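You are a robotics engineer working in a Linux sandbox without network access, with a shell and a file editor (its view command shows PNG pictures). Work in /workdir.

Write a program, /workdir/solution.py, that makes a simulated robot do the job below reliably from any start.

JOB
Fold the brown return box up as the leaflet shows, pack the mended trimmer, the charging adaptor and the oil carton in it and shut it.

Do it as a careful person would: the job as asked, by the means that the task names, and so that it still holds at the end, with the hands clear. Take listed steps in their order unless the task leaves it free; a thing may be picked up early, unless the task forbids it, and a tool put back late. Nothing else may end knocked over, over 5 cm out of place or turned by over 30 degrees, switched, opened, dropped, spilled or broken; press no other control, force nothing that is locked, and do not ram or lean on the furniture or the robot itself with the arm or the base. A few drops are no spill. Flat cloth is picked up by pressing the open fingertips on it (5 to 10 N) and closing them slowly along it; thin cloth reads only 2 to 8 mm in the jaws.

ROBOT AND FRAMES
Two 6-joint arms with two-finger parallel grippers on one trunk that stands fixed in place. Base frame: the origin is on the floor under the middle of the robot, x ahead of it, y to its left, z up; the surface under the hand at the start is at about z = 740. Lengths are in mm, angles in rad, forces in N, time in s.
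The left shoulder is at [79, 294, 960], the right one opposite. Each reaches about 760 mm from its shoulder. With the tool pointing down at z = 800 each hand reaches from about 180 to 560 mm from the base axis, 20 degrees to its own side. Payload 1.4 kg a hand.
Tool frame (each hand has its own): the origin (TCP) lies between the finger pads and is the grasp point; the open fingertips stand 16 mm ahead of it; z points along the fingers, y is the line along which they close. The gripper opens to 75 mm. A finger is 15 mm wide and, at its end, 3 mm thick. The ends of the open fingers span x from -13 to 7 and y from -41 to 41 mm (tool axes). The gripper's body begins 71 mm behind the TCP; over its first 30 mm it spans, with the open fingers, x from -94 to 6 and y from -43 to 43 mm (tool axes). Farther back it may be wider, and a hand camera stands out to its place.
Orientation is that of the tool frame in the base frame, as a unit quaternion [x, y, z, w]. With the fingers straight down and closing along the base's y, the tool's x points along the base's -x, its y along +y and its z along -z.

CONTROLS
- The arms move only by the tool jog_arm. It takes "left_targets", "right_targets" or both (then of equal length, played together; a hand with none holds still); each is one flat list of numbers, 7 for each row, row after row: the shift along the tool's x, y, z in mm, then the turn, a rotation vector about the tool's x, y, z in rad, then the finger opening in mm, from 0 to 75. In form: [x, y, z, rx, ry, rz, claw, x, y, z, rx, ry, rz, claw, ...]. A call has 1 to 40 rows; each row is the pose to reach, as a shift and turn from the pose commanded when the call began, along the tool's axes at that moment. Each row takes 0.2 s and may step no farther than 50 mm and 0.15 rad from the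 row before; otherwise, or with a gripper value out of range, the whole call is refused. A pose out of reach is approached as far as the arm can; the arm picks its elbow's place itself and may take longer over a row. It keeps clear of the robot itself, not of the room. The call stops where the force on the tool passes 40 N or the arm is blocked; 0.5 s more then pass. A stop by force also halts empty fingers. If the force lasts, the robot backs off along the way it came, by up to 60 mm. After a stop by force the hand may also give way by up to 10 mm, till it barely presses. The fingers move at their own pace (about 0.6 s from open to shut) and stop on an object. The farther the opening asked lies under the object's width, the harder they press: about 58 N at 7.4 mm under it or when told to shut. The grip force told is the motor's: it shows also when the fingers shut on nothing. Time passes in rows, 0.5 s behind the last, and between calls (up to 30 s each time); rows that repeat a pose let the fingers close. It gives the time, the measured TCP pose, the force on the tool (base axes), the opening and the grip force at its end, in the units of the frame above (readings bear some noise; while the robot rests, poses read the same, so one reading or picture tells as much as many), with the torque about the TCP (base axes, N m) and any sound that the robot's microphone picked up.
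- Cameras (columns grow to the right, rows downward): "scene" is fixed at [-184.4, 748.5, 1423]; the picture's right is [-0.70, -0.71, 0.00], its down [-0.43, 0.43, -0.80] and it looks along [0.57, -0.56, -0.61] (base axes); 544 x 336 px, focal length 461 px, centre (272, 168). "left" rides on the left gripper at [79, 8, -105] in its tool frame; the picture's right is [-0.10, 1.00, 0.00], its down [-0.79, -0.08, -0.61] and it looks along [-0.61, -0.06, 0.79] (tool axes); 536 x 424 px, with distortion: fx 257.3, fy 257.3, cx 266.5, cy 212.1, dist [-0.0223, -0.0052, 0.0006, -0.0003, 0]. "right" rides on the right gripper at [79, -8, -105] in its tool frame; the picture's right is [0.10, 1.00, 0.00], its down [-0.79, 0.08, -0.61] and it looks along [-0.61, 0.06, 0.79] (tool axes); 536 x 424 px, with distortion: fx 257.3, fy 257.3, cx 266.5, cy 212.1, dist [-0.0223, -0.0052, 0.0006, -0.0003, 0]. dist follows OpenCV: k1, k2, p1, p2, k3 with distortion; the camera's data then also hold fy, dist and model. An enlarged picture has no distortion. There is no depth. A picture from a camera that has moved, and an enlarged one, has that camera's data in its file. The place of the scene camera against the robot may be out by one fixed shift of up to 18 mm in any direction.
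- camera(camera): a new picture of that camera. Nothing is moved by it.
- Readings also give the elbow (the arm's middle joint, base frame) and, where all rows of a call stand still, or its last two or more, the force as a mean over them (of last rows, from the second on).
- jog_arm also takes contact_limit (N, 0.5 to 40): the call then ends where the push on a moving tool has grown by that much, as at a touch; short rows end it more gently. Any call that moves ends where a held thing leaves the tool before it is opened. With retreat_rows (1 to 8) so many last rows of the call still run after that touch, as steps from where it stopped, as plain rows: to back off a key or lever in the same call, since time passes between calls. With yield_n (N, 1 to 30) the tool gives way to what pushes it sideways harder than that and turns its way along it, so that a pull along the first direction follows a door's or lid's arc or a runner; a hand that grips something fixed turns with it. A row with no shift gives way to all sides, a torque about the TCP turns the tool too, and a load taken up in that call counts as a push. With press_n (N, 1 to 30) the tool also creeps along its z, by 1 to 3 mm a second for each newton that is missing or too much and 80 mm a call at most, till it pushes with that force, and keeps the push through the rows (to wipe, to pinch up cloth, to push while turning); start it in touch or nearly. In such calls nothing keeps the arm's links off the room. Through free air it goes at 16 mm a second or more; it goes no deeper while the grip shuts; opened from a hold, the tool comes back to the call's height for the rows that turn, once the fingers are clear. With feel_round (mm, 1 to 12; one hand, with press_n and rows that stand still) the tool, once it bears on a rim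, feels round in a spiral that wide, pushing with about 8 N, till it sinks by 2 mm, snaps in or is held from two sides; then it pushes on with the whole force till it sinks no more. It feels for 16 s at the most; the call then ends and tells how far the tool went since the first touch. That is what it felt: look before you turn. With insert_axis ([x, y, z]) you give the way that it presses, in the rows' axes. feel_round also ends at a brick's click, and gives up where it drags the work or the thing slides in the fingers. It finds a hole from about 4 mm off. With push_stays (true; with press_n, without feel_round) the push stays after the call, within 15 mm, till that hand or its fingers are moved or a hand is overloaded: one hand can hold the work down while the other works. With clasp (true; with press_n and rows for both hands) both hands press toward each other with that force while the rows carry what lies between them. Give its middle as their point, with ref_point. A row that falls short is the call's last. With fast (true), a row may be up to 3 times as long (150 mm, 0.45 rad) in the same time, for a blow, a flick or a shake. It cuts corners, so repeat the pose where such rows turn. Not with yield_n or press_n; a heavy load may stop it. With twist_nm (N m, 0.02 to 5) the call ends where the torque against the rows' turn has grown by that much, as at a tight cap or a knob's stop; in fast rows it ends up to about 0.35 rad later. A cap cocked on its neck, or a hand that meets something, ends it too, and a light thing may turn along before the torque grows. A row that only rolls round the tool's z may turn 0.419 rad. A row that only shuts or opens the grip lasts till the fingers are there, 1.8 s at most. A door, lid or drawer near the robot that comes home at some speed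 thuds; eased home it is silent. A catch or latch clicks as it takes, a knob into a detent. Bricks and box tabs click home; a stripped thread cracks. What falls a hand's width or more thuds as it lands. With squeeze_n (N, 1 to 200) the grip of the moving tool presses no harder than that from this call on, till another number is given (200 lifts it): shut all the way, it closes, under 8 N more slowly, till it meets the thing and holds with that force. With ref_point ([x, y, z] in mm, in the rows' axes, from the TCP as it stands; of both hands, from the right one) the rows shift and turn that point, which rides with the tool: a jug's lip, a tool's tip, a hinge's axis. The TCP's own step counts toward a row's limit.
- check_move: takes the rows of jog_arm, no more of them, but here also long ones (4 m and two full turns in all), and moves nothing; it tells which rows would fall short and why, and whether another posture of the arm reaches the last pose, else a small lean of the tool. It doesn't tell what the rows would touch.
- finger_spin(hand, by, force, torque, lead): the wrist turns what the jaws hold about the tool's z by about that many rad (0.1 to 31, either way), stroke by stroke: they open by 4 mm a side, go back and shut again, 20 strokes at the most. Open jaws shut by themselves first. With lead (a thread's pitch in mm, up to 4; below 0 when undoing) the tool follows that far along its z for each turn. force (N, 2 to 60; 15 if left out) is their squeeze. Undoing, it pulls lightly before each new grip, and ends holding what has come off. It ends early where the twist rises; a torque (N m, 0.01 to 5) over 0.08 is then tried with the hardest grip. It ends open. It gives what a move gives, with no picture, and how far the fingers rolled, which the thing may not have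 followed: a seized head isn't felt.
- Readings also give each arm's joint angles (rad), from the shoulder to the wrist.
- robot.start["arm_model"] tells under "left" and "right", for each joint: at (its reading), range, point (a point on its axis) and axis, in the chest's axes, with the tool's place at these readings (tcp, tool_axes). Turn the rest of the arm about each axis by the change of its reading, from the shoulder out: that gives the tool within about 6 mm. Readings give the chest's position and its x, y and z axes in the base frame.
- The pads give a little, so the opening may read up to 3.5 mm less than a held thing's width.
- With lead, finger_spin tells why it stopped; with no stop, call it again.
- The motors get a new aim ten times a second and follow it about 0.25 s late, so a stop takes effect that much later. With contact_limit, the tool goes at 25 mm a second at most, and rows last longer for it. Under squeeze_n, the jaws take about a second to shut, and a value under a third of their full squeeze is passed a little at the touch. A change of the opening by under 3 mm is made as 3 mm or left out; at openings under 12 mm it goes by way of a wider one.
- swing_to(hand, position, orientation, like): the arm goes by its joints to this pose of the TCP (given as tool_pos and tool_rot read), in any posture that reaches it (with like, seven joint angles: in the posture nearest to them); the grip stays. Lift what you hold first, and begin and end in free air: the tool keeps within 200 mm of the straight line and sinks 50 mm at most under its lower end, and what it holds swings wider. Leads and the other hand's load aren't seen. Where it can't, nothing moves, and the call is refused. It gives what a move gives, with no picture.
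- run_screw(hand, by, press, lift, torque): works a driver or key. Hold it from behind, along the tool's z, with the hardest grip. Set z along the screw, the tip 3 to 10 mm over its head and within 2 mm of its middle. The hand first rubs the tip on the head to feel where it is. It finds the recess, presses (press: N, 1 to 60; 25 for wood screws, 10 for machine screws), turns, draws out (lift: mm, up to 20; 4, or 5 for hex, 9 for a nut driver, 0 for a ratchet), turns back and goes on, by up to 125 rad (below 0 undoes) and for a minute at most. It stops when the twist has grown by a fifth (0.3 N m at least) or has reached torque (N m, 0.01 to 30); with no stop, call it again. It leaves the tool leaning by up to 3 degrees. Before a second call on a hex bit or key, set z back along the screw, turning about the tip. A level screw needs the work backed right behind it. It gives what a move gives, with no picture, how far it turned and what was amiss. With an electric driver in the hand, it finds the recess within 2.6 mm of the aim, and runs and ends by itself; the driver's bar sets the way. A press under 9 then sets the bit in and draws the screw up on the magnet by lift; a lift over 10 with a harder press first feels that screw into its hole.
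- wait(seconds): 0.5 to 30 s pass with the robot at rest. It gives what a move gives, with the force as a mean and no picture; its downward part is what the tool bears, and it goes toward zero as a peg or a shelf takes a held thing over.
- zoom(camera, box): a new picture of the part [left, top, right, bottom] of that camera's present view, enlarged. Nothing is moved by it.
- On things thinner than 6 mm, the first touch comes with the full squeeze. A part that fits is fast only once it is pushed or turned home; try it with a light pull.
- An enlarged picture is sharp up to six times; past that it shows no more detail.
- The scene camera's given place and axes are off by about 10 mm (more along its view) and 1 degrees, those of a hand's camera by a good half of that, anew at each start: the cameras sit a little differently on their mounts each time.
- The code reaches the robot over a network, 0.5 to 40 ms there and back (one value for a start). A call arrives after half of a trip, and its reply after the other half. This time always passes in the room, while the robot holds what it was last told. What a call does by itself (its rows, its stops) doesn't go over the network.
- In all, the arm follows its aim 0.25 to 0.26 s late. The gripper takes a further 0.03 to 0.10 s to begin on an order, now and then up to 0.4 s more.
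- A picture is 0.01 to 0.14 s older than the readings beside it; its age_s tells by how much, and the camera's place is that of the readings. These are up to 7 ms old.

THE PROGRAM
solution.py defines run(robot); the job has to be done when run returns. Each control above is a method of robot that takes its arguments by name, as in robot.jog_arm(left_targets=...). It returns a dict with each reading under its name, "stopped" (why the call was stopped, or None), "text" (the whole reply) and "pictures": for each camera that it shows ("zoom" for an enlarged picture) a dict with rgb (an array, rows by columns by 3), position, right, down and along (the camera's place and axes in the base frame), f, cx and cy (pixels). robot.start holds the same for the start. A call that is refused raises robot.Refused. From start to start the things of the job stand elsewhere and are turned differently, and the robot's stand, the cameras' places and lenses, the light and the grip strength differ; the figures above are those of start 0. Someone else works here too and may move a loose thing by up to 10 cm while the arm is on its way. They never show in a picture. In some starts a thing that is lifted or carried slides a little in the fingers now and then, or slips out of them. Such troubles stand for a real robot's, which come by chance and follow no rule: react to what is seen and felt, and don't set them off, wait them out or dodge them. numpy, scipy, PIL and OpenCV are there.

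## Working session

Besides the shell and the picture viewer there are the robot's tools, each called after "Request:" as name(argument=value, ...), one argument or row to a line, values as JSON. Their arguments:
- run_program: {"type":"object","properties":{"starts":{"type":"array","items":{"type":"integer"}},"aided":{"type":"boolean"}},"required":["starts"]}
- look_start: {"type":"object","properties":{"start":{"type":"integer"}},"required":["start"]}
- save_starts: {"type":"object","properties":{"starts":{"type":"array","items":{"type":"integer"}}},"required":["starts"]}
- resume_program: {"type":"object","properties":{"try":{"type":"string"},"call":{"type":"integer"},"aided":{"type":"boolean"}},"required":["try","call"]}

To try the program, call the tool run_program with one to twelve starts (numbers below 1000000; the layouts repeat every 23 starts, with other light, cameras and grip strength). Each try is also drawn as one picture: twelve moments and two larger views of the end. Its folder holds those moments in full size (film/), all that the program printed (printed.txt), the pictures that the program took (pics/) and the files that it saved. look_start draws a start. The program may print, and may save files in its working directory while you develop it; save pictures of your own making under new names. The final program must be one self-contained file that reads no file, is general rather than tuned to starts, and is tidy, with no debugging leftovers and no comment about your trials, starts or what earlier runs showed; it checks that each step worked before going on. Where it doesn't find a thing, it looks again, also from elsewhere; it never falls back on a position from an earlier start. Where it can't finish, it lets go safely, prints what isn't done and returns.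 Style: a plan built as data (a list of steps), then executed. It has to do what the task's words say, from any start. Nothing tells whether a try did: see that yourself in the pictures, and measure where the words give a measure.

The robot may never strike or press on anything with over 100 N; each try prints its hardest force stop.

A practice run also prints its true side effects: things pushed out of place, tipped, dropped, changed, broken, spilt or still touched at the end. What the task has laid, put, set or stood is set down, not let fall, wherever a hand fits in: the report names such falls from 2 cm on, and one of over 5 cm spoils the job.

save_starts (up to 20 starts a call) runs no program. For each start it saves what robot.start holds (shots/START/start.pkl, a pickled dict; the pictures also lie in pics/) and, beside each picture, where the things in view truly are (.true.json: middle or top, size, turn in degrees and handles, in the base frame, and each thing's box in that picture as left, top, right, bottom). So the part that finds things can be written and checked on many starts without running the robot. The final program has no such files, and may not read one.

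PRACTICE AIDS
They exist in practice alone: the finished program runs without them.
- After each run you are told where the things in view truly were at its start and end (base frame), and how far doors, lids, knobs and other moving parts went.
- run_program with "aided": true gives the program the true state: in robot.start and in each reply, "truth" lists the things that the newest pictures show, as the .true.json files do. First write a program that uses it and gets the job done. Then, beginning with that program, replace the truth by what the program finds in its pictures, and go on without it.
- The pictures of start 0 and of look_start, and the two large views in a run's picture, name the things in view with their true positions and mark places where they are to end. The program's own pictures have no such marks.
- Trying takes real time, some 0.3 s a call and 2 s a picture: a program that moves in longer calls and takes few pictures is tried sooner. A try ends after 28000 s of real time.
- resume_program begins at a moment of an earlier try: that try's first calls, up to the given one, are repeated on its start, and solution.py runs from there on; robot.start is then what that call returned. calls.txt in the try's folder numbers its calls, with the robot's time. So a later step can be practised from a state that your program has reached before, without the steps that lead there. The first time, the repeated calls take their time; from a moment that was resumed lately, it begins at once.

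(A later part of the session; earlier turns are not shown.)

```bash
cd /workdir; cat src/c_cell.py src/e_move.py
```

```text
SECTION('Moving and looking')
TIP=(1.5,0,16)
class Way(namedtuple('Way','T width force at',defaults=(None,TIP))):
    """A waypoint in the box frame: the tool's pose, the opening, and the force that a point of the tool exerts."""
    def moved(self,d): return self._replace(T=shifted(self.T,d))
    def raised(self,height): return self.moved(UP*height).pushing(None)
    def pushing(self,force): return self._replace(force=force)
    def opened(self,width): return self._replace(width=width)
    def point(self): return xf(self.T,self.at)
def placed(point,R,at=TIP): return pose(point-R@np.asarray(at,float),R)
def lowest(tilt):
    """The x of the fingertip's corner that is lowest when the tool is tilted."""
    return 1.5 if tilt==0 else 7 if tilt>0 else -4
Option=namedtuple('Option','hand ways cost grip')
Choice=namedtuple('Choice','work helper spare')
Rating=namedtuple('Rating','room caps option')
PARK={'left':[pose([290,400,930],rz(15)@DOWN),pose([200,520,960],rz(50)@DOWN)],'right':[pose([300,-290,930],DOWN),pose([240,-400,960],rz(-30)@DOWN)]}
SEARCHES=(None,(25,5,range(-8,9,2)),(130,10,range(-24,25,4)),(240,12,range(-44,45,4)))
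class Cell:
    """The robot, and what it knows of the box and of the things round it."""
    def __init__(self,robot):
        self.robot=robot; self.reply=robot.start; self.tracker=Tracker(); self.mounts={}; self.casts={}; self.views={}; self.clicks=0; self.unsure=set()
        self.commanded={hand:self.reading(hand) for hand in HANDS}; self.opening={hand:75. for hand in HANDS}
        self.angles=dict.fromkeys(NAMES[1:],0.); self.items={}; self.packed={}; self.leaflet=np.zeros((0,3)); self.table_edge=0.; self.table=np.zeros((len(TABLE_X),len(TABLE_Y)),bool)
    def reading(self,hand): return pose(self.reply[hand+'_tool_pos'],Rotation.from_quat(self.reply[hand+'_tool_rot']).as_matrix())
    def box(self): return self.tracker.box()
    def true(self,hand): return self.tracker.true(hand,self.reading(hand))
    def width(self,hand): return self.reply[hand+'_width']
    def here(self,hand): return Way(inv(self.box())@self.true(hand),self.opening[hand])
    def is_low(self,hand): return self.true(hand)[2,3]<TABLE+85
    def is_crowded(self): return 'would meet' in self.reply['text']
    def lag(self,hand,way): return way.point()-xf(inv(self.box())@self.true(hand),way.at)
    def strain(self,hand,way,lag):
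        """The force that holds the soft arm back by this lag."""
        R=self.box()[:3,:3]; return R.T@np.linalg.solve(compliance(hand,self.reading(hand),way.at)+.3*np.eye(3),R@lag)
    def wait(self,seconds): self.reply=self.robot.wait(seconds=seconds)
    def command(self,hand,way):
        T=self.tracker.reading(hand,self.box()@way.T)
        return T if way.force is None else loaded(hand,T,self.box()[:3,:3]@way.force,way.at)
    def rows(self,goals,step,swivel,rest):
        """Cuts lists of (pose, opening) for each hand into rows that are short enough and equal in number."""
        rows={hand:[] for hand in goals}; last=dict(self.commanded)
        for targets in zip(*goals.values()):
            d=np.array([twist(inv(last[hand])@T) for hand,(T,_) in zip(goals,targets)])
            count=int(max(np.linalg.norm(d[:,:3],axis=1).max()/step,np.linalg.norm(d[:,3:],axis=1).max()/swivel))+1
            for hand,(T,width) in zip(goals,targets):
                rows[hand]+=[(between(last[hand],T,(i+1)/count),width) for i in range(count)]; last[hand]=T
        return {hand:r+r[-1:]*rest for hand,r in rows.items()}
    def jog(self,rows,**options):
        """Sends one call and keeps track of where it leaves the commands. False if it ended early."""
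        targets={}
        for hand in rows:
            steps=[(twist(inv(self.commanded[hand])@T),width) for T,width in rows[hand]]
            targets[hand+'_targets']=[float(x) for d,width in steps for x in (*d[:3],*np.radians(d[3:]),np.clip(width,0,75))]
        try: self.reply=self.robot.jog_arm(**targets,**options)
        except self.robot.Refused as refusal: raise Trouble(refusal) from refusal
        self.clicks+=self.reply['text'].count('click'); short=re.search(r'\(row (\d+):.*?short by ([\d.]+)',self.reply['text'])
        for hand in rows:
            poses=[self.commanded[hand]]+[T for T,_ in rows[hand]]; self.commanded[hand],self.opening[hand]=rows[hand][-1]
            if short:
                a,b=poses[int(short[1])-1:][:2]; length=np.linalg.norm((b-a)[:3,3])+1e-6
                self.commanded[hand]=between(a,b,max(1-float(short[2])/length,0)) if length<16 else self.reading(hand)
        if self.reply['stopped']: self.commanded={hand:self.reading(hand) for hand in HANDS}
        return not (short or self.reply['stopped'])
    def play(self,goals,step=40.,swivel=8.,rest=0,slips=4,**options):
        """Plays lists of (pose, opening) for each hand together. False if the robot stopped short.

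        A stop because card shifts in the jaws is no reason to end: both hands then take their commands up again.
        """
        rows=self.rows(goals,step,swivel,rest); total=len(next(iter(rows.values())))
        still={hand:[(self.commanded[hand],self.opening[hand])]*total for hand in HANDS}
        for first in range(0,total,40):
            if self.jog({hand:r[first:first+40] for hand,r in rows.items()},**options): continue
            slip=re.search(r'row (\d+).*left the tool',self.reply['stopped'] or '')
            if not (slip and slips): return False
            done=min(first+int(slip[1]),total)-1
            return self.play({hand:r[done:] for hand,r in {**still,**rows}.items()},step=step,swivel=swivel,slips=slips-1,**options)
        return True
    def move(self,hand,*ways,**options): return self.play({hand:[(self.command(hand,way),way.width) for way in ways]},**options)
    def go(self,hand,*ways,**options):
        """Moves an empty hand through the ways, and insists on getting there."""
        for way in ways:
            if not (self.move(hand,way,**options) or self.move(hand,way,**options) or np.linalg.norm(self.lag(hand,way))<15): raise Trouble('the %s hand is held up'%hand)
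    def settle(self,hand,way,within=1.,axes=(1,1,1)):
        """Moves there and takes out the arm's lag. Returns the offset that this takes."""
        offset=np.zeros(3); self.go(hand,way,rest=1)
        for _ in range(3):
            lag=self.lag(hand,way)*axes
            if np.linalg.norm(lag)<within: break
            offset+=lag; self.move(hand,way.moved(offset),rest=1)
        return offset
    def follow(self,hand,ways,push=(0,0,0),most=11.,within=3.5,**options):
        """Leads the soft arm through the ways, pushing harder where it lags. Returns the last push."""
        push=np.array(push,float)
        for way in ways:
            for _ in range(3):
                if not self.move(hand,way.pushing(push+(0 if way.force is None else way.force)),rest=1,**options): raise Trouble('the %s hand is blocked'%hand)
                lag=self.lag(hand,way); size=np.linalg.norm(lag)+1e-9
                push=capped(push+self.strain(hand,way,lag)*max(0,1-1/size),most)
                if size<within: break
        return push
    def back_off(self,hand,lift=60):
        T=self.reading(hand); width=min(self.width(hand)+20,75)
        for goal in (T,shifted(T,UP*lift/3),shifted(T,UP*lift)): self.play({hand:[(goal,width)]},step=20,rest=1)
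    def give_room(self,hand):
        """Shifts a hand a little, the way that gains the most room between the arms."""
        other=self.true(OTHER[hand]); theirs=capsules(posture(OTHER[hand],other),other,75); points=self.obstacles()
        def room(d):
            spare,caps=self.room(hand,shifted(self.true(hand),d),self.width(hand),points); return 2*min(spare,5)+arm_gap(caps,theirs)
        shifts=[45*unit(d) for d in lattice((-1,0,1),(-1,0,1),(0,1)) if d.any()]
        for d in sorted(shifts,key=room)[:-4:-1]:
            if self.play({hand:[(shifted(self.reading(hand),d),self.opening[hand])]},step=15,rest=1): return
    def things(self,skip=()):
        items={**self.items,**{name:self.box()@T for name,T in self.packed.items()}}
        return np.concatenate([self.leaflet]+[item_points(name,T) for name,T in items.items() if name not in skip])
    def obstacles(self,skip=()): return np.r_[xf(self.box(),card_points(self.angles,skip)),self.things(skip)]
    def room(self,hand,T,width,points):
        """The least room that an arm has to spare at T, in mm, and its capsules."""
        arm=posture(hand,T); caps=capsules(arm,T,width); joints=joint_room(arm.joints-self.tracker.joint_error(hand)); limit=min(3*joints,arm.reach)
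        if limit<0: return limit-20,caps
        body=np.r_[hand_bulk(T,width),caps]; high=np.r_[body[:4],caps[4:]]; floor=(np.minimum(high[:,2],high[:,5])-high[:,6]).min()-TABLE
        tips=[x-self.table_edge-8 for x,_,z in xf(T,[(0,-width/2,16),(0,width/2,16)]) if z<TABLE+7]
        return min(3*joints-15,arm.reach-8,trunk_gap(caps)-12,floor-6,point_gap(body,points)-6,*tips),caps
    def rate(self,option,points):
        box=self.box(); room,swept=99.,[]
        for way in option.ways:
            T=box@way.T; spare,caps=self.room(option.hand,T,way.width,points); room=min(room,spare); swept.append(caps)
            if room<-15: break
            if way.force is not None:
                T=loaded(option.hand,T,box[:3,:3]@way.force,way.at); arm=posture(option.hand,T); swept.append(capsules(arm,T,way.width))
                room=min(room,3*min(joint_room(arm.joints-self.tracker.joint_error(option.hand)),arm.reach)-9,trunk_gap(swept[-1])-12)
        return Rating(min(room,25),np.array(swept),option)
    def ranked(self,options,points,keep=12):
        """The ratings of the best options, by spare room less cost."""
        best=[]
        for option in sorted(options,key=lambda o:o.cost):
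            if len(best)>=keep and 25-option.cost<=best[keep-1].room-best[keep-1].option.cost: break
            rating=self.rate(option,points)
            if rating.room>-8: best=sorted(best+[rating],key=lambda r:r.option.cost-r.room)
        return best[:keep]
    def parking(self,hand): return Way(inv(self.box())@PARK[hand][0],75)
    def parked(self): return [Option(hand,[Way(inv(self.box())@T,75)],2.*i,None) for hand in HANDS for i,T in enumerate(PARK[hand])]
    def choose(self,work,helpers=None,skip=(),helper_skip=()):
        """The best pair of an option for the working hand and one for the other hand, which is parked if it has no task."""
        groups=[work] if helpers is None else [[o for o in work if o.hand==hand] for hand in HANDS]; points=self.obstacles(skip); best,choice=-np.inf,None
        ratings=[rating for group in groups for rating in self.ranked(group,points)]; helpers=self.parked() if helpers is None else helpers; points=self.obstacles(helper_skip)
        partners={hand:self.ranked([o for o in helpers if o.hand!=hand],points,60) for hand in {r.option.hand for r in ratings}}
        for a in ratings:
            for b in partners[a.option.hand]:
                cost=a.option.cost+b.option.cost
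                if min(a.room,b.room)-cost>best:
                    room=min(a.room,b.room,arm_gap(a.caps[:,None],b.caps[None])-10)
                    if room>-8 and room-cost>best: best,choice=room-cost,Choice(a.option,b.option,room)
        if choice is None: raise Trouble('the arms do not reach there')
        return choice
    def route(self,ways):
        """The poses that take the hands through free air to their ways, by the first route that has room."""
        points=self.obstacles(); start=dict(self.commanded); goal={**start,**{hand:self.command(hand,way) for hand,way in ways.items()}}; best=(-np.inf,None)
        routes=[[goal]]+[[{**start,hand:goal[hand]},goal] for hand in ways]+[[{**start,hand:T},{**goal,hand:T},goal] for hand in ways for T in PARK[hand]]
        for lift,route in product((0,50,110),routes):
            path={hand:[start[hand]] for hand in HANDS}
            for a,b in zip([start]+route,route):
                turns={hand:(posture(hand,b[hand]).joints-posture(hand,a[hand]).joints)*JOINT_SIGN for hand in HANDS}; count=int(np.abs(list(turns.values())).max()/6)+4
                for hand,t in product(HANDS,np.arange(1,count+1)/count):
                    T=bend(hand,a[hand],turns[hand]*t) if t<1 else b[hand]; height=a[hand][2,3]*(1-t)+b[hand][2,3]*t+lift*(a[hand] is not b[hand])*min(1,4*t,4*(1-t))
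                    path[hand].append(shifted(T,UP*max(height-T[2,3],0)))
            rooms=[]
            for poses in zip(*path.values()):
                (left,caps),(right,other_caps)=[self.room(hand,T,75 if hand in ways else self.opening[hand],points) for hand,T in zip(HANDS,poses)]; rooms.append((left,right,arm_gap(caps,other_caps)-16))
            rooms=np.array(rooms); spare=(rooms-np.minimum(np.minimum(rooms[0],rooms[-1])-3,10)).min()
            if spare>best[0]: best=(spare,path)
            if spare>=0: break
        if best[0]<-18: raise Trouble('there is no free way for the arms')
        return best[1]
    def travel(self,ways,step=45.):
        """Takes the hands to their ways. Where the arms come too close, they give each other room first."""
        for hand in ways:
            if not self.is_low(hand) and np.linalg.norm((self.commanded[hand]-self.reading(hand))[:3,3])>35: self.commanded[hand]=self.reading(hand)
        for _ in range(3):
            path=self.route(ways)
            if self.play({hand:[(T,way.width) for T in path[hand][1:]] for hand,way in ways.items()},step=step,rest=1): return
            if all(np.linalg.norm(self.lag(hand,way))<20 for hand,way in ways.items()): return
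            if not self.is_crowded(): break
            for hand in ways: self.give_room(hand)
        raise Trouble('an arm was stopped on its way')
    def camera(self,hand): return self.true(hand)@self.mounts.get(hand,MOUNT[hand])
    def view(self,hand):
        """A new picture from a hand, with what the robot hides masked."""
        view=View(self.robot.camera(camera=hand)['pictures'][hand],self.casts.get(hand)); self.tracker.fade(hand,self.reading(hand))
        if hand not in self.mounts and self.width(hand)>72:
            mount,share=fit_mount(view,MOUNT[hand])
            if share>.85: self.mounts[hand]=mount
        T=inv(self.camera(hand)); other=self.true(OTHER[hand]); width=self.width(OTHER[hand]); cube=lattice(*[(-.8,.8)]*3)
        links=[np.r_[c[:3]+cube*c[6],c[3:6]+cube*c[6]] for c in capsules(posture(OTHER[hand],other),other,width)[6:]]+[xf(other,hull) for hull in hand_hulls(width)]
        view.mask=view.fill([xf(T@self.true(hand),hull) for hull in hand_hulls(self.width(hand))],5)|view.fill([xf(T,link) for link in links],10)
        self.views[hand]=view; return view
    def sight(self,hand,angles,names=NAMES,free=(),search=None,widest=30):
        """Fits the box to a hand's last picture, after a coarse search if asked. Returns the tracker as it would be then."""
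        view=self.views[hand]; tracker=copy.deepcopy(self.tracker); arm=hand,self.reading(hand),self.mounts.get(hand,MOUNT[hand])
< truncated lines 200-230 >
...avel({hand:rating.option.ways[0],OTHER[hand]:self.parking(OTHER[hand])})
            if self.look(hand,folds,far=True): return
        raise Trouble('the box is not to be seen')
    def locate(self,hand,folds=None):
        """Looks for the box from where the hand is and, failing that, from higher up. A box that is held stays put."""
        if self.look(hand,folds): return
        starts={h:self.here(h) for h in HANDS}
        if not self.is_low(OTHER[hand]):
            self.overlook(hand,folds); self.travel(starts); return
        self.move(hand,starts[hand].raised(50),rest=1); seen=self.look(hand,folds); self.go(hand,starts[hand])
        if folds and not seen: raise Trouble('the box is not to be seen')
    def bears(self,points):
        """Which points of the base frame lie where the table top has been seen."""
        i,j=[np.clip(np.searchsorted(axis,points[...,k]),0,len(axis)-1) for k,axis in enumerate((TABLE_X,TABLE_Y))]; return self.table[i,j]
    def before_leaflet(self,points):
        """How far points of the base frame lie in front of the plane of the leaflet."""
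        start,top,end=self.leaflet[[0,15,-16]]; return (points-start)@unit(np.cross(top-start,end-start))
    def spot(self,view,camera,name):
        """A thing's pose in a picture, and the quality of the fit."""
        return find_item(view,camera,name,lambda point:self.bears(point) and self.before_leaflet(np.r_[point,TABLE])>-10)
    def supposing(self,place,**angles):
        """A copy to plan with, in which the box lies elsewhere or is folded otherwise."""
        other=copy.copy(self); other.tracker=copy.deepcopy(self.tracker); other.tracker.x[:3]=place; other.angles={**self.angles,**angles}
        return other
SECTION('Holding and sliding the box')
HOME=np.array([412,135,0.])
WALL_PLACE=np.array([392,150,14.])
PACKING=np.array([412,105,4.])
def press_force(lean,most=17.):
    """The hardest push on the table that a hand leaning this much can make without sliding."""
    return min(most,6.8/sin(max(lean,1)))
def holds(points,press=15.,height=CARD+.4,yaws=range(-150,181,30),width=75.):
    """Options for holding the blank down at one of these points with the open fingertips."""
    options=[]
    for hand,(i,point),yaw,lean in product(HANDS,enumerate(points),yaws,(0,20,-20,36,-36)):
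        at=(lowest(lean),0,16); way=Way(placed([*point,height],rz(yaw)@DOWN@ry(-lean),at),width,-UP*press_force(abs(lean),press),at)
        options.append(Option(hand,[way,way.raised(85)],i*.7+abs(lean)*.12,(point,yaw,lean)))
    return options
def hold_down(cell,hand,way):
    cell.go(hand,way.raised(8),step=30); cell.move(hand,way.raised(0),way,step=8,rest=1)
def let_up(cell,hand,way):
    cell.move(hand,way.raised(0),step=15); cell.go(hand,way.raised(85))
def near(a,b,mm,degrees):
    d=place_of(inv(a)@b); return np.hypot(*d[:2])<mm and abs(d[2])<degrees
def partway(start,goal,part): return on_table(*place_of(start)*(1-part)+place_of(goal)*part)
def plan_slide(cell,goal,both):
    """The holds for drawing the box to the goal: one on the lid and one near the front, or a single one."""
    D=inv(cell.box())@goal; points=cell.obstacles()
    def arrived(hold,above): return [hold._replace(T=D@hold.T,force=hold.force+capped(xf(D,hold.point())-hold.point(),2.5)),above._replace(T=D@above.T)]
    def drawn(options,*hands):
        ratings=[rating for hand in hands for rating in cell.ranked([o for o in options if o.hand==hand],points,40)]
        return [o._replace(ways=o.ways+arrived(*o.ways),cost=o.cost+max(18-room,0)*.7) for room,_,o in ratings]
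    if both:
        floor=[(0,-115),(-55,-115),(0,-35),(-45,-35),(0,0)][0 if cell.angles['front']<8 else 2:]; front=holds([(0,-83),(-40,-83)],9,55,(90,-90)) if cell.angles['top']>=70 else holds(floor,10,width=20.)
        choice=cell.choose(drawn(front,'right'),drawn(holds([(0,230),(-40,230),(0,180)],9),'left'),NAMES,NAMES); return choice.spare,choice[:2]
    parked=[o for o in cell.parked() if cell.rate(o,np.r_[points,cell.supposing(place_of(goal)).obstacles()]).room>0]
    choice=cell.choose(drawn(holds([(0,50),(0,10),(-40,30)]*(not cell.packed)+[(0,175)],10),*HANDS),parked,NAMES); return choice.spare,choice[:2]
def draw(cell,grips,goal):
    """Presses the fingertips on the card and draws it to the goal."""
    start=cell.box(); drawn,pushes={},{}
    for hand,way in grips.items(): hold_down(cell,hand,way)
    for hand,way in grips.items():
        drawn[hand]=way.moved(-cell.lag(hand,way)*(1,1,0)); pushes[hand]=capped((xf(inv(start)@goal,way.point())-way.point())*.2,2.)
    travel=max(np.linalg.norm(xf(inv(start)@goal,way.point())-way.point()) for way in grips.values()); end=min(1.1+6/travel,1.6)
    for part in (.4,.8,1,1,1):
        now=partway(start,goal,part*end); ways={hand:way._replace(T=inv(start)@now@way.T,force=way.force+pushes[hand]) for hand,way in drawn.items()}
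        moved=cell.play({hand:[(cell.command(hand,way),way.width)] for hand,way in ways.items()},step=12,swivel=3,rest=1); lags={hand:cell.lag(hand,way)*(1,1,0) for hand,way in ways.items()}
        if not moved or part==1 and np.linalg.norm(list(lags.values()),axis=1).max()<4: break
        pushes={hand:capped(pushes[hand]+cell.strain(hand,way,lags[hand])*(1,1,0),6.) for hand,way in ways.items()}
    for rise in (0,85):
        ends={hand:way.moved(-lags[hand]).raised(rise) for hand,way in ways.items()}; cell.play({hand:[(cell.command(hand,way),way.width)] for hand,way in ends.items()},step=20+rise/4)
    cell.tracker.set_box(shifted(partway(start,goal,part),-start[:3,:3]@np.mean(list(lags.values()),0)),10,6)
def slide(cell,goal):
    """Slides the box over the table. It takes both hands to turn it."""
    for _ in range(5):
        start=cell.box(); straight=pose(goal[:3,3],start[:3,:3]); plans=[]
        if near(start,goal,9,3): return
        way=place_of(inv(start)@goal); most=1/np.ceil(max(np.hypot(*way[:2])/135,abs(way[2])/34))
        stops=[(goal,most,True),(goal,most/2,True)]+[(straight,part,False) for part in (1,.5,.25) if not near(start,straight,9/part,1)]
        for end,part,both in stops:
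            stop=partway(start,end,part); plan=attempt(plan_slide,cell,stop,both) if both or can_slide(cell,stop,10) else None
            if plan: plans.append((*plan,stop))
            if plan and plan[0]>0: break
        if not plans: return
        _,options,stop=max(plans,key=lambda plan:plan[0]); grips={o.hand:o.ways[0] for o in options if o.grip}
        cell.travel({o.hand:o.ways[bool(o.grip)].opened(75) for o in options}); cell.locate(options[0].hand)
        if near(cell.box(),start,20,6): draw(cell,grips,stop); cell.wait(.5); cell.locate(options[0].hand)
def clearance(cell,T):
    """The room between the box, if it lay at T, and the loose things and the leaflet."""
    card=xf(T,card_points(cell.angles,above=-9)); things=[item_points(name,spot) for name,spot in cell.items.items()]
    return min([cell.before_leaflet(card).min()+12]+[cdist(card[:,:2],points[:,:2]).min() for points in things])
def can_slide(cell,goal,spare=22.):
    least=min(clearance(cell,cell.box())-1,14)
    if xf(goal,lattice((-76,76),(-80,80),[0]))[:,0].min()<cell.table_edge or xf(goal,220*EV)[0]<cell.table_edge+40 or clearance(cell,goal)<spare: return False
    return all(clearance(cell,partway(cell.box(),goal,part))>least for part in (.1,.25,.5,.75))
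def attempt(plan,*arguments):
    try: return plan(*arguments)
    except Trouble: return None
def merit(choices): return min(min(c.spare,8)-c.work.cost-c.helper.cost for c in choices) if choices else -np.inf
def best_place(cell,plan,good,home):
    """The merit of the best place for the box that it can be slid to, and that place. Places near home come first."""
    now=place_of(cell.box()); home=np.r_[np.clip(home[0],cell.table_edge+100,np.inf),home[1:]]; scale=np.array([1,1.5,.3])
    places=home+lattice(range(-120,121,20),range(-90,91,30),range(-24,33,8)); tried=[]; best=(-np.inf,None)
    order=np.linalg.norm((places-home)/scale,axis=1)+.25*np.linalg.norm((places-now)/scale,axis=1)
    for place in places[np.argsort(order)]:
        if len(tried)>=30 or best[0]>=good+3-len(tried)/4: break
        if any(np.linalg.norm((place-other)/scale)<15+1.2*len(tried) for other in tried) or not can_slide(cell,on_table(*place)): continue
        tried.append(place); value=merit(attempt(plan,cell.supposing(place)))
        if value>best[0]: best=value,on_table(*place)
    return best
def arrange(cell,plan,good=-4.,home=HOME):
    """Makes a plan, after sliding the box and clearing things away if the arms have too little room."""
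    for turn in range(5):
        choices=attempt(plan,cell)
        if merit(choices)>=good-2*turn: break
        value,goal=best_place(cell,plan,good,home); in_way=max(cell.items,key=lambda name:cell.items[name][1,3],default=None)
        if max(value,merit(choices))<good-3 and in_way and cell.items[in_way][1,3]>-190:
            bare=cell.supposing(place_of(cell.box())); bare.items={}
            if best_place(bare,plan,good,home)[0]>max(value,merit(choices))+3:
                set_aside(cell,in_way); continue
        if goal is None or value<merit(choices)+2 or near(cell.box(),goal,9,3): break
        slide(cell,goal)
    else: choices=attempt(plan,cell)
    if not choices: raise Trouble('the arms find no room for it')
    return choices
SECTION('Carrying the things')
def grasps(cell,name,goals):
    """Options for taking a thing by its sides and setting it down at one of the (pose in the box frame, cost) goals."""
    T=inv(cell.box())@cell.items[name]; options=[]
    length,width,_=ITEMS[name].size; off=min(length/4,18); variants=[(roll,0) for roll in (0,9,-9,18,-18)]+[(0,off),(0,-off)]
    for hand,flip,tilt,(roll,along),(goal,cost) in product(HANDS,(0,180),range(-42,43,7),variants,goals):
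        G=pose([along,0,5+16*cos(tilt)],rz(flip)@DOWN@ry(tilt))
        pick=Way(T@shifted(about(12*UP,rx(roll))@G,UP*30*sin(abs(roll))),width+30); put=Way(goal@G,width+10)
        options.append(Option(hand,[pick,put,pick.raised(80),put.raised(80)],abs(tilt)*.2+abs(roll)*.8+bool(along)*6+cost,(goal,flip,tilt,roll,along)))
    return options
def plan_carry(cell,name,goals):
    options=grasps(cell,name,goals); points=cell.obstacles([name]); picks={}
    for option in options:
        key=option.hand,option.grip[1:]
        if key not in picks: picks[key]=cell.rate(option._replace(ways=option.ways[::2]),points).room>-8
    return [cell.choose([o for o in options if picks[o.hand,o.grip[1:]]],skip=[name])]
def holding(cell,hand,name):
    _,width,height=ITEMS[name].size; return min(width,height)-5<cell.width(hand)<width+4
def take(cell,name,choice):
    """Goes to a thing, aims anew and grips it. False if it has moved so far that a new plan is needed."""
    hand,(pick,_,over,_)=choice.work[:2]; planned=cell.items[name]; grip=inv(planned)@cell.box()@pick.T
    ways={hand:over.opened(75),OTHER[hand]:choice.helper.ways[0]}; cell.travel(ways)
    for first in (True,False):
        T,quality=cell.spot(cell.view(hand),cell.camera(hand),name)
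        if quality>FOUND-.15: cell.items[name]=T
        elif first: find(cell,name); cell.travel(ways)
        T=cell.items[name]; T=cell.items[name]=T@pose([0,0,0],rz(180*(abs(place_of(inv(planned)@T)[2])>90)))
        if not near(planned,T,25,12): return False
        pick=pick._replace(T=inv(cell.box())@T@grip); offset=cell.settle(hand,pick.raised(38).opened(75),1.5)
    pick=pick.moved(offset); cell.move(hand,pick.raised(36),pick,step=10,rest=1)
    if cell.lag(hand,pick.moved(-offset))[2]>-8: cell.move(hand,pick.opened(0),rest=6,squeeze_n=24)
    if holding(cell,hand,name): return True
    cell.back_off(hand); find(cell,name); return False
def carry(cell,name,choice,height):
    """Takes a thing to its goal at this height and sets it down. False if it did not get there."""
    if not take(cell,name,choice): return False
    hand=choice.work.hand; goal=choice.work.grip[0]; put=choice.work.ways[1].opened(0); lifted=cell.here(hand).opened(0).raised(height)
    start=cell.items.pop(name)
    try:
        cell.move(hand,lifted,step=15,rest=1)
        if holding(cell,hand,name): cell.travel({hand:put.raised(height)},step=25)
        if holding(cell,hand,name): cell.look(hand)
        if holding(cell,hand,name): put=put.moved(cell.settle(hand,put.raised(height),1.5))
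        arrived=holding(cell,hand,name)
        if arrived: cell.move(hand,put.raised(6),step=12); cell.move(hand,put.raised(-2),step=4,rest=2)
    except Trouble:
        arrived=False
        if holding(cell,hand,name): cell.move(hand,lifted,lifted.raised(-height-2),step=12,rest=2)
    below=cell.true(hand)[:3,3]; cell.items[name]=cell.box()@goal if arrived else on_table(*below[:2],place_of(start)[2])
    if arrived: cell.move(hand,put.raised(-1).opened(choice.work.ways[1].width),rest=3); cell.go(hand,choice.work.ways[3],step=20)
    else: cell.back_off(hand)
    T,quality=cell.spot(cell.view(hand),cell.camera(hand),name)
    if quality>FOUND-.15: cell.items[name]=T
    elif not arrived: find(cell,name)
    return arrived
def set_aside(cell,name):
    """Puts a thing on a free part of the table that is out of the box's way and within easy reach."""
    for _ in range(4):
        others=np.r_[cell.things([name]),xf(cell.box(),card_points(cell.angles,above=-9))]; goals=[]; now=cell.items[name]
        for x,y,yaw in product(range(290,541,50),(-220,-280,-340),(0,35,-35,70,-70)):
            T=on_table(x,y,place_of(now)[2]+yaw); points=item_points(name,T); room=cdist(points[:,:2],others[:,:2]).min()
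            if room>35 and cell.bears(points-[20,30,0]).all() and cell.before_leaflet(points).min()>20:
                goals.append((inv(cell.box())@T,max(60-room,0)*.2+np.linalg.norm((T-now)[:3,3])*.01+abs(x-420)*.015+abs(yaw)*.01))
        choice,=plan_carry(cell,name,sorted(goals,key=lambda goal:goal[1])[:24])
        if carry(cell,name,choice,38): return
    raise Trouble('the %s cannot be moved'%name)
def in_box(cell,name):
    points=item_corners(name,inv(cell.box())@cell.items[name]); return (np.abs(points[:,:2])<(104,88)).all()
def pack(cell,name):
    """Lays a thing in its place in the box."""
    goals=[(pose([ITEMS[name].slot,2,CARD],rz(yaw)),0.) for yaw in (90,-90)]
    def plan(cell): return plan_carry(cell,name,goals)
    if name in cell.packed: return
    if name not in cell.items: find(cell,name)
    set_down=False
    for count in range(7):
        choices=None if in_box(cell,name) and (set_down or count>4) else attempt(plan,cell)
        if in_box(cell,name) and not choices:
            cell.packed[name]=shifted(inv(cell.box())@cell.items.pop(name),UP*CARD); return
        if merit(choices)<-6 and not in_box(cell,name):
            if merit(choices)<-8 and best_place(cell,plan,-4,PACKING)[0]<-8: set_aside(cell,name)
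            choices=arrange(cell,plan,-6,PACKING)
        set_down=carry(cell,name,*choices,72)
    raise Trouble('the %s is not in the box'%name)
```

```bash
cd /workdir; sed -n 198,232p src/c_cell.py; echo ------; cat src/f_fold.py | head -150
```

```text
        """Fits the box to a hand's last picture, after a coarse search if asked. Returns the tracker as it would be then."""
        view=self.views[hand]; tracker=copy.deepcopy(self.tracker); arm=hand,self.reading(hand),self.mounts.get(hand,MOUNT[hand])
        if search:
            span,step,yaws=search; moved=tracker.box()@search_box(view,inv(tracker.box())@self.camera(hand),angles,names,span,step,yaws,.15)
            tracker.move_box(moved,step,step/3)
        camera,J,prior=tracker.predict(*arm); radius=np.clip(2.6*np.sqrt(np.trace(prior[:3,:3])),6,widest)
        sighting=fit_box(view,camera,prior,angles,[r for r in (30,22,16,10,6,3,2.5) if r<=radius],names,free); tracker.update(J,prior,sighting)
        return tracker,sighting
    def look(self,hand,folds=None,far=False,held=False):
        """Finds the box, and measures the folds {name: (low, high)}, in a new picture. False if the picture does not fit."""
        folds=folds or {}; self.view(hand); self.tracker.loosen(2,.5); unknown={n for name in folds for n in family(name)}; names=[n for n in NAMES if n not in unknown|self.unsure]
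        best=None
        for search in SEARCHES[:1 if held else 4 if far else 3]:
            tracker,sighting=self.sight(hand,self.angles,names,search=search)
            if best is None or sighting.good*sighting.share>1.15*best[1].good*best[1].share: best=tracker,sighting
            if best[1].good>=40 and best[1].share>(.75 if far or best[1].good<90 else .62): break
        tracker,sighting=best
        if sighting.good<25 or sighting.share<.5: return False
        self.casts.setdefault(hand,self.views[hand].cast); self.tracker=tracker; camera=inv(self.box())@self.camera(hand)
        for name in list(folds)*min(len(folds),2): self.angles[name]=scan_fold(self.views[hand],camera,self.angles,name,*folds[name])
        if folds: self.angles=self.sight(hand,self.angles,free=list(folds),widest=3)[1].angles
        return True
    def viewpoints(self,hand,target,height=130):
        """Options for a hand to look at a point of the box frame from above."""
        options=[]
        for yaw,tilt,rise in product(range(-180,180,30),(0,15,30),(0,60)):
            R=rz(yaw)@DOWN@ry(-tilt); aim=unit(R@MOUNT[hand][:3,:3]@[0,-.3,1]); eye=target+aim*(height+rise+110)/aim[2]
            if xf(self.box(),target+(eye-target)*(DECK[2]-TABLE)/eye[2])[0]>DECK[0]+20: options.append(Option(hand,[Way(placed(eye,R,MOUNT[hand][:3,3]),75)],tilt*.4+rise*.05+abs(yaw)*.03,(yaw,tilt,rise)))
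        return options
    def overlook(self,hand,folds=None):
        """Parks the other hand and looks at the box from high above it, from several sides if need be."""
        for rating in self.ranked(self.viewpoints(hand,40*EV,170),self.obstacles())[:9:4]:
            self.travel({hand:rating.option.ways[0],OTHER[hand]:self.parking(OTHER[hand])})
            if self.look(hand,folds,far=True): return
        raise Trouble('the box is not to be seen')
------
SECTION('Creasing a panel')
SOFT,KEEP=10.5,.645
def peak_for(rest):
    """How far a crease has to be bent so that it springs back to this angle."""
    return rest/KEEP+SOFT
Crease=namedtuple('Crease','point out reach spots highest')
CREASES={'far':Crease(101.5*EU,EU,51.5,(0,30,-30,60,-60),94),'near':Crease(-101.5*EU,-EU,51.5,(0,30,-30,60,-60),94),
    'front':Crease(-86.7*EV,-EV,59.,(-15,15,0),60),'inner':Crease(-144.4*EV,-EV,48.8,(0,20,-20),60),'flap':Crease(301*EV,EV,42.3,(0,30,-30,60,-60),90),
    'far wing':Crease(97.5*EU,EU,42.5,(225,205,250),106),'near wing':Crease(-97.5*EU,-EU,42.5,(225,205,250),106)}
def on_crease(crease,along): return crease.point+np.abs(np.cross(UP,crease.out))*along
def pinch_way(crease,grip,roll,width,inset,height=CARD+.4,press=None):
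    """The jaws across a crease, the inner fingertip inset from it, the tool rolled in."""
    along,side,tilt,_=grip; R=frame(crease.out*sin(roll)-UP*cos(roll),side*crease.out)@ry(-tilt); at=(lowest(tilt),-side*width/2,16)
    return Way(placed(on_crease(crease,along)-crease.out*inset+UP*height,R,at),width,None if press is None else -UP*press,at)
def plan_pinch(cell,name):
    crease=CREASES[name]; options=[]
    for hand,along,side,tilt,most in product(HANDS,crease.spots,(1,-1),(0,12,-12,24,-24,34,-34),(44,35,28)):
        grip=(along,side,tilt,most); press=press_force(most)
        poses=[(most,4,0,3,press),(most,crease.reach,-4,3,press),(-2.5,crease.reach+15,9,3,17),(-2.5,75,15,75)]+[(30,40,48,3,13),(0,75,40,3,13)]*(name not in ('front','inner','flap'))
        options.append(Option(hand,[pinch_way(crease,grip,*p) for p in poses],abs(tilt)*.4+crease.spots.index(along)*.5+(44-most)*.9,grip))
    return [cell.choose(options,skip=family(name))]
class Pinch:
    """One hand astride a crease whose inner panel lies on the table."""
    def __init__(self,cell,name):
        self.cell,self.name,self.crease=cell,name,CREASES[name]; choice,=arrange(cell,lambda cell:plan_pinch(cell,name))
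        self.option,self.spare=choice.work,choice.spare; self.hand,self.grip=choice.work.hand,choice.work.grip; self.tilt,self.most=self.grip[2:]
        cell.travel({self.hand:self.way(0,75,15,75),OTHER[self.hand]:choice.helper.ways[0]})
        if self.angle(): self.measure(self.angle()-30,self.angle()+40,self.angle())
        else: cell.locate(self.hand)
    def way(self,*arguments,**options): return pinch_way(self.crease,self.grip,*arguments,**options)
    def angle(self): return self.cell.angles[self.name]
    def measure(self,low,high,expected):
        """Measures the fold from a side on which the panel is not seen edge-on."""
        self.cell.go(self.hand,self.way(0,75,80 if 50<expected<92 else 10,78),rest=1); self.cell.locate(self.hand,{self.name:(max(low,-2),min(high,self.crease.highest))})
    def has_room(self): return self.cell.rate(self.option,self.cell.obstacles(family(self.name))).room>min(self.spare-3,-3)
    def dip(self,width,more=0.):
        """The roll at which the outer fingertip is on the table while the inner one is on the card."""
        return -(np.degrees(CARD/width)+more)/cos(self.tilt)
    def press(self,roll,most=17.): return press_force(np.degrees(np.arccos(cos(roll)*cos(self.tilt*.8))),most)
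    def land(self,width,inset,dip,press=17.):
        cell,hand=self.cell,self.hand; span=self.crease.reach*cos(self.angle())+17; wide=np.clip(inset+span,width,75); clear=min(inset-14*(self.name=='front'),wide-span)
        cell.go(hand,self.way(dip,wide,clear,68),rest=1); cell.go(hand,self.way(dip,wide,clear,14),rest=1); before=cell.box(); cell.look(hand)
        if not near(before,cell.box(),14,5): raise Trouble('the box has moved')
        offset=cell.settle(hand,self.way(dip,width,inset,11),axes=(1,1,0))
        cell.move(hand,self.way(dip,width,inset).moved(offset),self.way(dip,width,inset,press=press).moved(offset),step=8,rest=1)
    def take_edge(self):
        """Pinches the flat panel between its crease and its edge. Returns how far past the crease the inner fingertip stands."""
        cell,hand,reach=self.cell,self.hand,self.crease.reach
        for more in (.4,-.5,1.5,2.8):
            dip=self.dip(reach,more); self.land(reach+15,9,self.dip(reach+15,more),12)
            cell.move(hand,self.way(dip,reach+7,8,press=12),self.way(dip,reach-1.5,0,press=12),rest=4,squeeze_n=18)
            pressed=self.way(dip,reach-1,0,press=self.press(0,23)); cell.move(hand,pressed.opened(reach-1.5),rest=1); cell.move(hand,pressed.opened(reach-8),rest=4,squeeze_n=12)
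            if cell.width(hand)>reach-4.5: return max(reach-.5-cell.width(hand),0)
            cell.move(hand,self.way(0,reach-6,0,press=6).opened(reach-4),self.way(0,reach-6,0,14),self.way(0,reach+15,9,20),step=14)
        raise Trouble('the %s panel slips from the fingers'%self.name)
    def take_raised(self,inset):
        """Pinches a panel that stands up a little; if it slides into the jaws, they clamp it. Returns the inset."""
        cell,hand=self.cell,self.hand; span=self.crease.reach*cos(self.angle())+inset; self.land(span+12,inset+1.5,self.dip(span))
        cell.move(hand,self.way(self.dip(span),span-1,inset,press=17).opened(0),rest=7,squeeze_n=11)
        if cell.width(hand)>=span-8 or self.angle()<=25: return inset
        cell.move(hand,self.way(0,CARD,1.3,press=8).opened(0),rest=7,squeeze_n=55); return 1.3
    def roll_up(self):
        """Bends the panel up by rolling the hand over the crease."""
        cell,hand=self.cell,self.hand; start=self.angle(); rolls=np.arange(self.most,0,-2.5)[::-1]
        if start<9: out,inset,jaws,most=self.take_edge(),0.,self.crease.reach-10,23
        else: out,inset,jaws,most=0.,self.take_raised(np.interp(start,(12,32),(-1,1.5))),0.,17
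        width=cell.width(hand)
        def roll(rolls,**options):
            ways=[self.way(r,width,inset-out*cos(r),CARD+.4+out*sin(r),self.press(r,most)*(1 if width>8 else .5)).opened(jaws) for r in rolls]
            return cell.move(hand,*ways,swivel=4.6,slips=0,**options) and cell.width(hand)>jaws+1
        if roll(rolls[rolls<24]) and roll(rolls[rolls>=24],squeeze_n=10) if start<9 else roll(rolls): cell.wait(3)
        width=cell.width(hand); wide=min(max(self.crease.reach+10,width+8),75); inset=max(inset,0)
        back=[self.way(self.most*(1-k),width+4+k*(wide-width-4),inset,press=8) for k in np.linspace(0,1,8)]
        if cell.reply['stopped'] or not cell.move(hand,*back,self.way(0,wide,inset,9),step=14,swivel=7): cell.back_off(hand)
        cell.go(hand,self.way(0,75,10,72)); self.measure(start-8,start+55,start*1.9+3)
    def over(self,angle,inset):
        """The outer fingertip on the panel at this angle, the inner one holding the blank down."""
        most=min(self.most,38.); r=inset*(.62 if most>33 else .53)
        if angle<=92+most:
            roll=np.interp(angle,(85,85+most),(0,most)); width=inset*cos(roll)+self.crease.reach*cos(angle-roll)+CARD/2
        else:
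            roll=min(np.degrees(np.arctan2(r*sin(angle)-CARD/2*(cos(angle)+1),inset+r*cos(angle)+CARD/2*sin(angle))),most)
            width=(inset*sin(angle)+CARD/2*(1+cos(angle)))/sin(angle-roll)
        return self.way(roll,min(width,75),inset,press=.9*self.press(roll,15))
    def press_over(self,peak):
        """Bends a standing panel over by shutting the jaws on it. False if they could not span it for the whole bend."""
        cell,hand,reach,start=self.cell,self.hand,self.crease.reach,self.angle(); inset=min(reach+7,69-max(reach*cos(start),0))
        ways=[self.over(angle,inset) for angle in np.arange(peak if inset>=reach else min(peak,132),start-4,-4.)[::-1]]; self.land(75,inset,self.dip(75))
        if cell.move(hand,*ways,step=7,swivel=4.6,rest=2,squeeze_n=25): cell.wait(4)
        if cell.reply['stopped'] or not cell.move(hand,*ways[::-1],self.way(0,75,inset,8),step=9,swivel=5.7): cell.back_off(hand)
        cell.go(hand,self.way(0,75,inset,68)); self.measure(15,start+55,KEEP*(peak-SOFT)-6); return inset>=reach
def fold_up(cell,name,least,wanted=0.,peak=0.):
    """Creases a panel till it stands at the wanted angle or, if none is given, at the least."""
    pinch=None; weak=0
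    for _ in range(12):
        if not (pinch and pinch.has_room()): pinch=Pinch(cell,name)
        before=pinch.angle()
        if before>=max(wanted-3,least) or weak>=2: break
        if before<min(50,least) or not wanted: pinch.roll_up()
        else:
            if pinch.press_over(peak): peak=min(peak+max(wanted-pinch.angle(),0)/KEEP*.8,173)
            weak+=pinch.angle()<before+2
    if cell.angles[name]<least: raise Trouble('the %s panel does not stay up'%name)
def fold_sides(cell):
    """Stands both sides up, first the one that is easier to reach."""
    for name in sorted(('far','near'),key=lambda name:-merit(attempt(plan_pinch,cell,name))):
        if cell.angles[name]<78: fold_up(cell,name,68,83,148)
SECTION('The ears')
def finger_edges(sign):
    d=np.arange(0,46,3.); return np.concatenate([np.c_[x+0*d,sign*y+0*d,-d] for x in (7,-4-.75*d) for y in (0,3+.15*d)])
def ear_way(ear,grip,angle,radius=44.):
    """The inner finger behind the ear at this angle, the outer one backing the side wall."""
    side,tilt,roll,lean=grip; su,sv=np.sign(PANELS[ear].outline.mean(0)); eu,ev=su*EU,sv*EV; R=frame(eu*sin(roll)-UP*cos(roll),side*eu)@ry(tilt)
    radial,normal=ev*cos(angle)-eu*sin(angle),eu*cos(angle)+ev*sin(angle); back=101.5+CARD/2+np.interp(angle,(100,125),(lean+8,2)); width=30.
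    for _ in range(3):
        z=19-width/2*sin(roll)
        inner,outer=[p[p[:,2]+at<max(47,at+4)] for p,at in ((finger_edges(-side)@R.T,z),(finger_edges(side)@R.T,z+width*sin(roll)))]
        lead=inner[(inner@(normal+ev*(angle<20))).argmin()]
        tip=eu*(101.5+np.interp(angle,(0,35,60,100),(lean,-6,-6,0)))+ev*83.2+radial*(radius-lead@radial)+normal*(CARD/2-(inner@normal).min())+UP*z
        width=float(np.clip((back-(outer@eu).min()-tip@eu)/cos(roll),0,75))
    at=(0,-side*width/2,16); force=-np.interp(angle,(0,15,145),(0,44,158))/radius*normal*[np.interp(angle,(100,125),(1,0)),1,1]
    return Way(placed(tip,R,at),width,force,at)
def plan_ear(cell,ear):
    wall=PANELS[ear].parent; su,sv=np.sign(PANELS[ear].outline.mean(0)); options=[]
    for hand,side,tilt,roll in product(HANDS,(1,-1),(0,12,-12,24,-24,34,-34),(0,10,-10,20)):
        grip=(side,tilt,roll,48*cos(cell.angles[wall])); ways=[ear_way(ear,grip,angle) for angle in (-14,80,145)]
        edges=finger_edges(1)@ways[0].T[:3,:3].T; ahead=-sv*edges[:,1]; slant=ahead[edges[:,2]<25].max()-ahead[::16].max()
        options.append(Option(hand,ways+[ways[0].raised(55)],slant*1.2+abs(tilt)*.04+abs(roll)*.7,grip))
    spots=[(u,v) for v in ((-30,-115,-165) if sv>0 else (30,115,190,-165)) for u in (0,-su*40)]
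    return [cell.choose(options,holds(spots),skip=(ear,wall))]
def fold_ear(cell,ear,wanted=86.):
    """Turns an ear in while the other hand holds the blank down."""
    if cell.angles[ear]>wanted-7: return
    (work,helper,_),=arrange(cell,lambda cell:plan_ear(cell,ear)); hand,grip=work.hand,work.grip; hold,above=helper.ways
    out=np.sign(PANELS[ear].outline.mean(0))[0]*EU; peak=peak_for(wanted); planned=cell.box(); radius=44.
    def released(way): return Way(shifted(way.T,out*(6-(75-way.width)/2)),75)
    cell.travel({hand:released(work.ways[2]).raised(60),helper.hand:above}); cell.locate(helper.hand)
    if not near(planned,cell.box(),20,6): raise Trouble('the box has moved')
    hold_down(cell,helper.hand,hold); cell.locate(hand)
    for _ in range(3):
        start=cell.angles[ear]-14; first=ear_way(ear,grip,start,radius).raised(0); cell.go(hand,first.raised(55),rest=1)
        cell.move(hand,first.moved(cell.settle(hand,first.raised(40),2)),step=15); ways=[ear_way(ear,grip,angle,radius) for angle in np.arange(peak,start,-9)[::-1]]
        if not cell.move(hand,*ways,step=10,rest=22,squeeze_n=60): raise Trouble('the hand is blocked at the %s'%ear)
        wide=released(ways[-1]); cell.move(hand,wide,step=5,rest=2); cell.go(hand,wide.raised(60),step=20,rest=1); cell.locate(hand,{ear:(-6,120)})
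        if cell.angles[ear]<55:
            cell.angles[ear]=wanted; cell.locate(hand,{PANELS[ear].parent:(52,94),ear:(-6,120)})
        if cell.angles[ear]>wanted-7: break
        if cell.angles[ear]>55: peak=min(peak+(wanted-cell.angles[ear])/KEEP*.8,168)
        else: radius-=8
    let_up(cell,helper.hand,hold)
```

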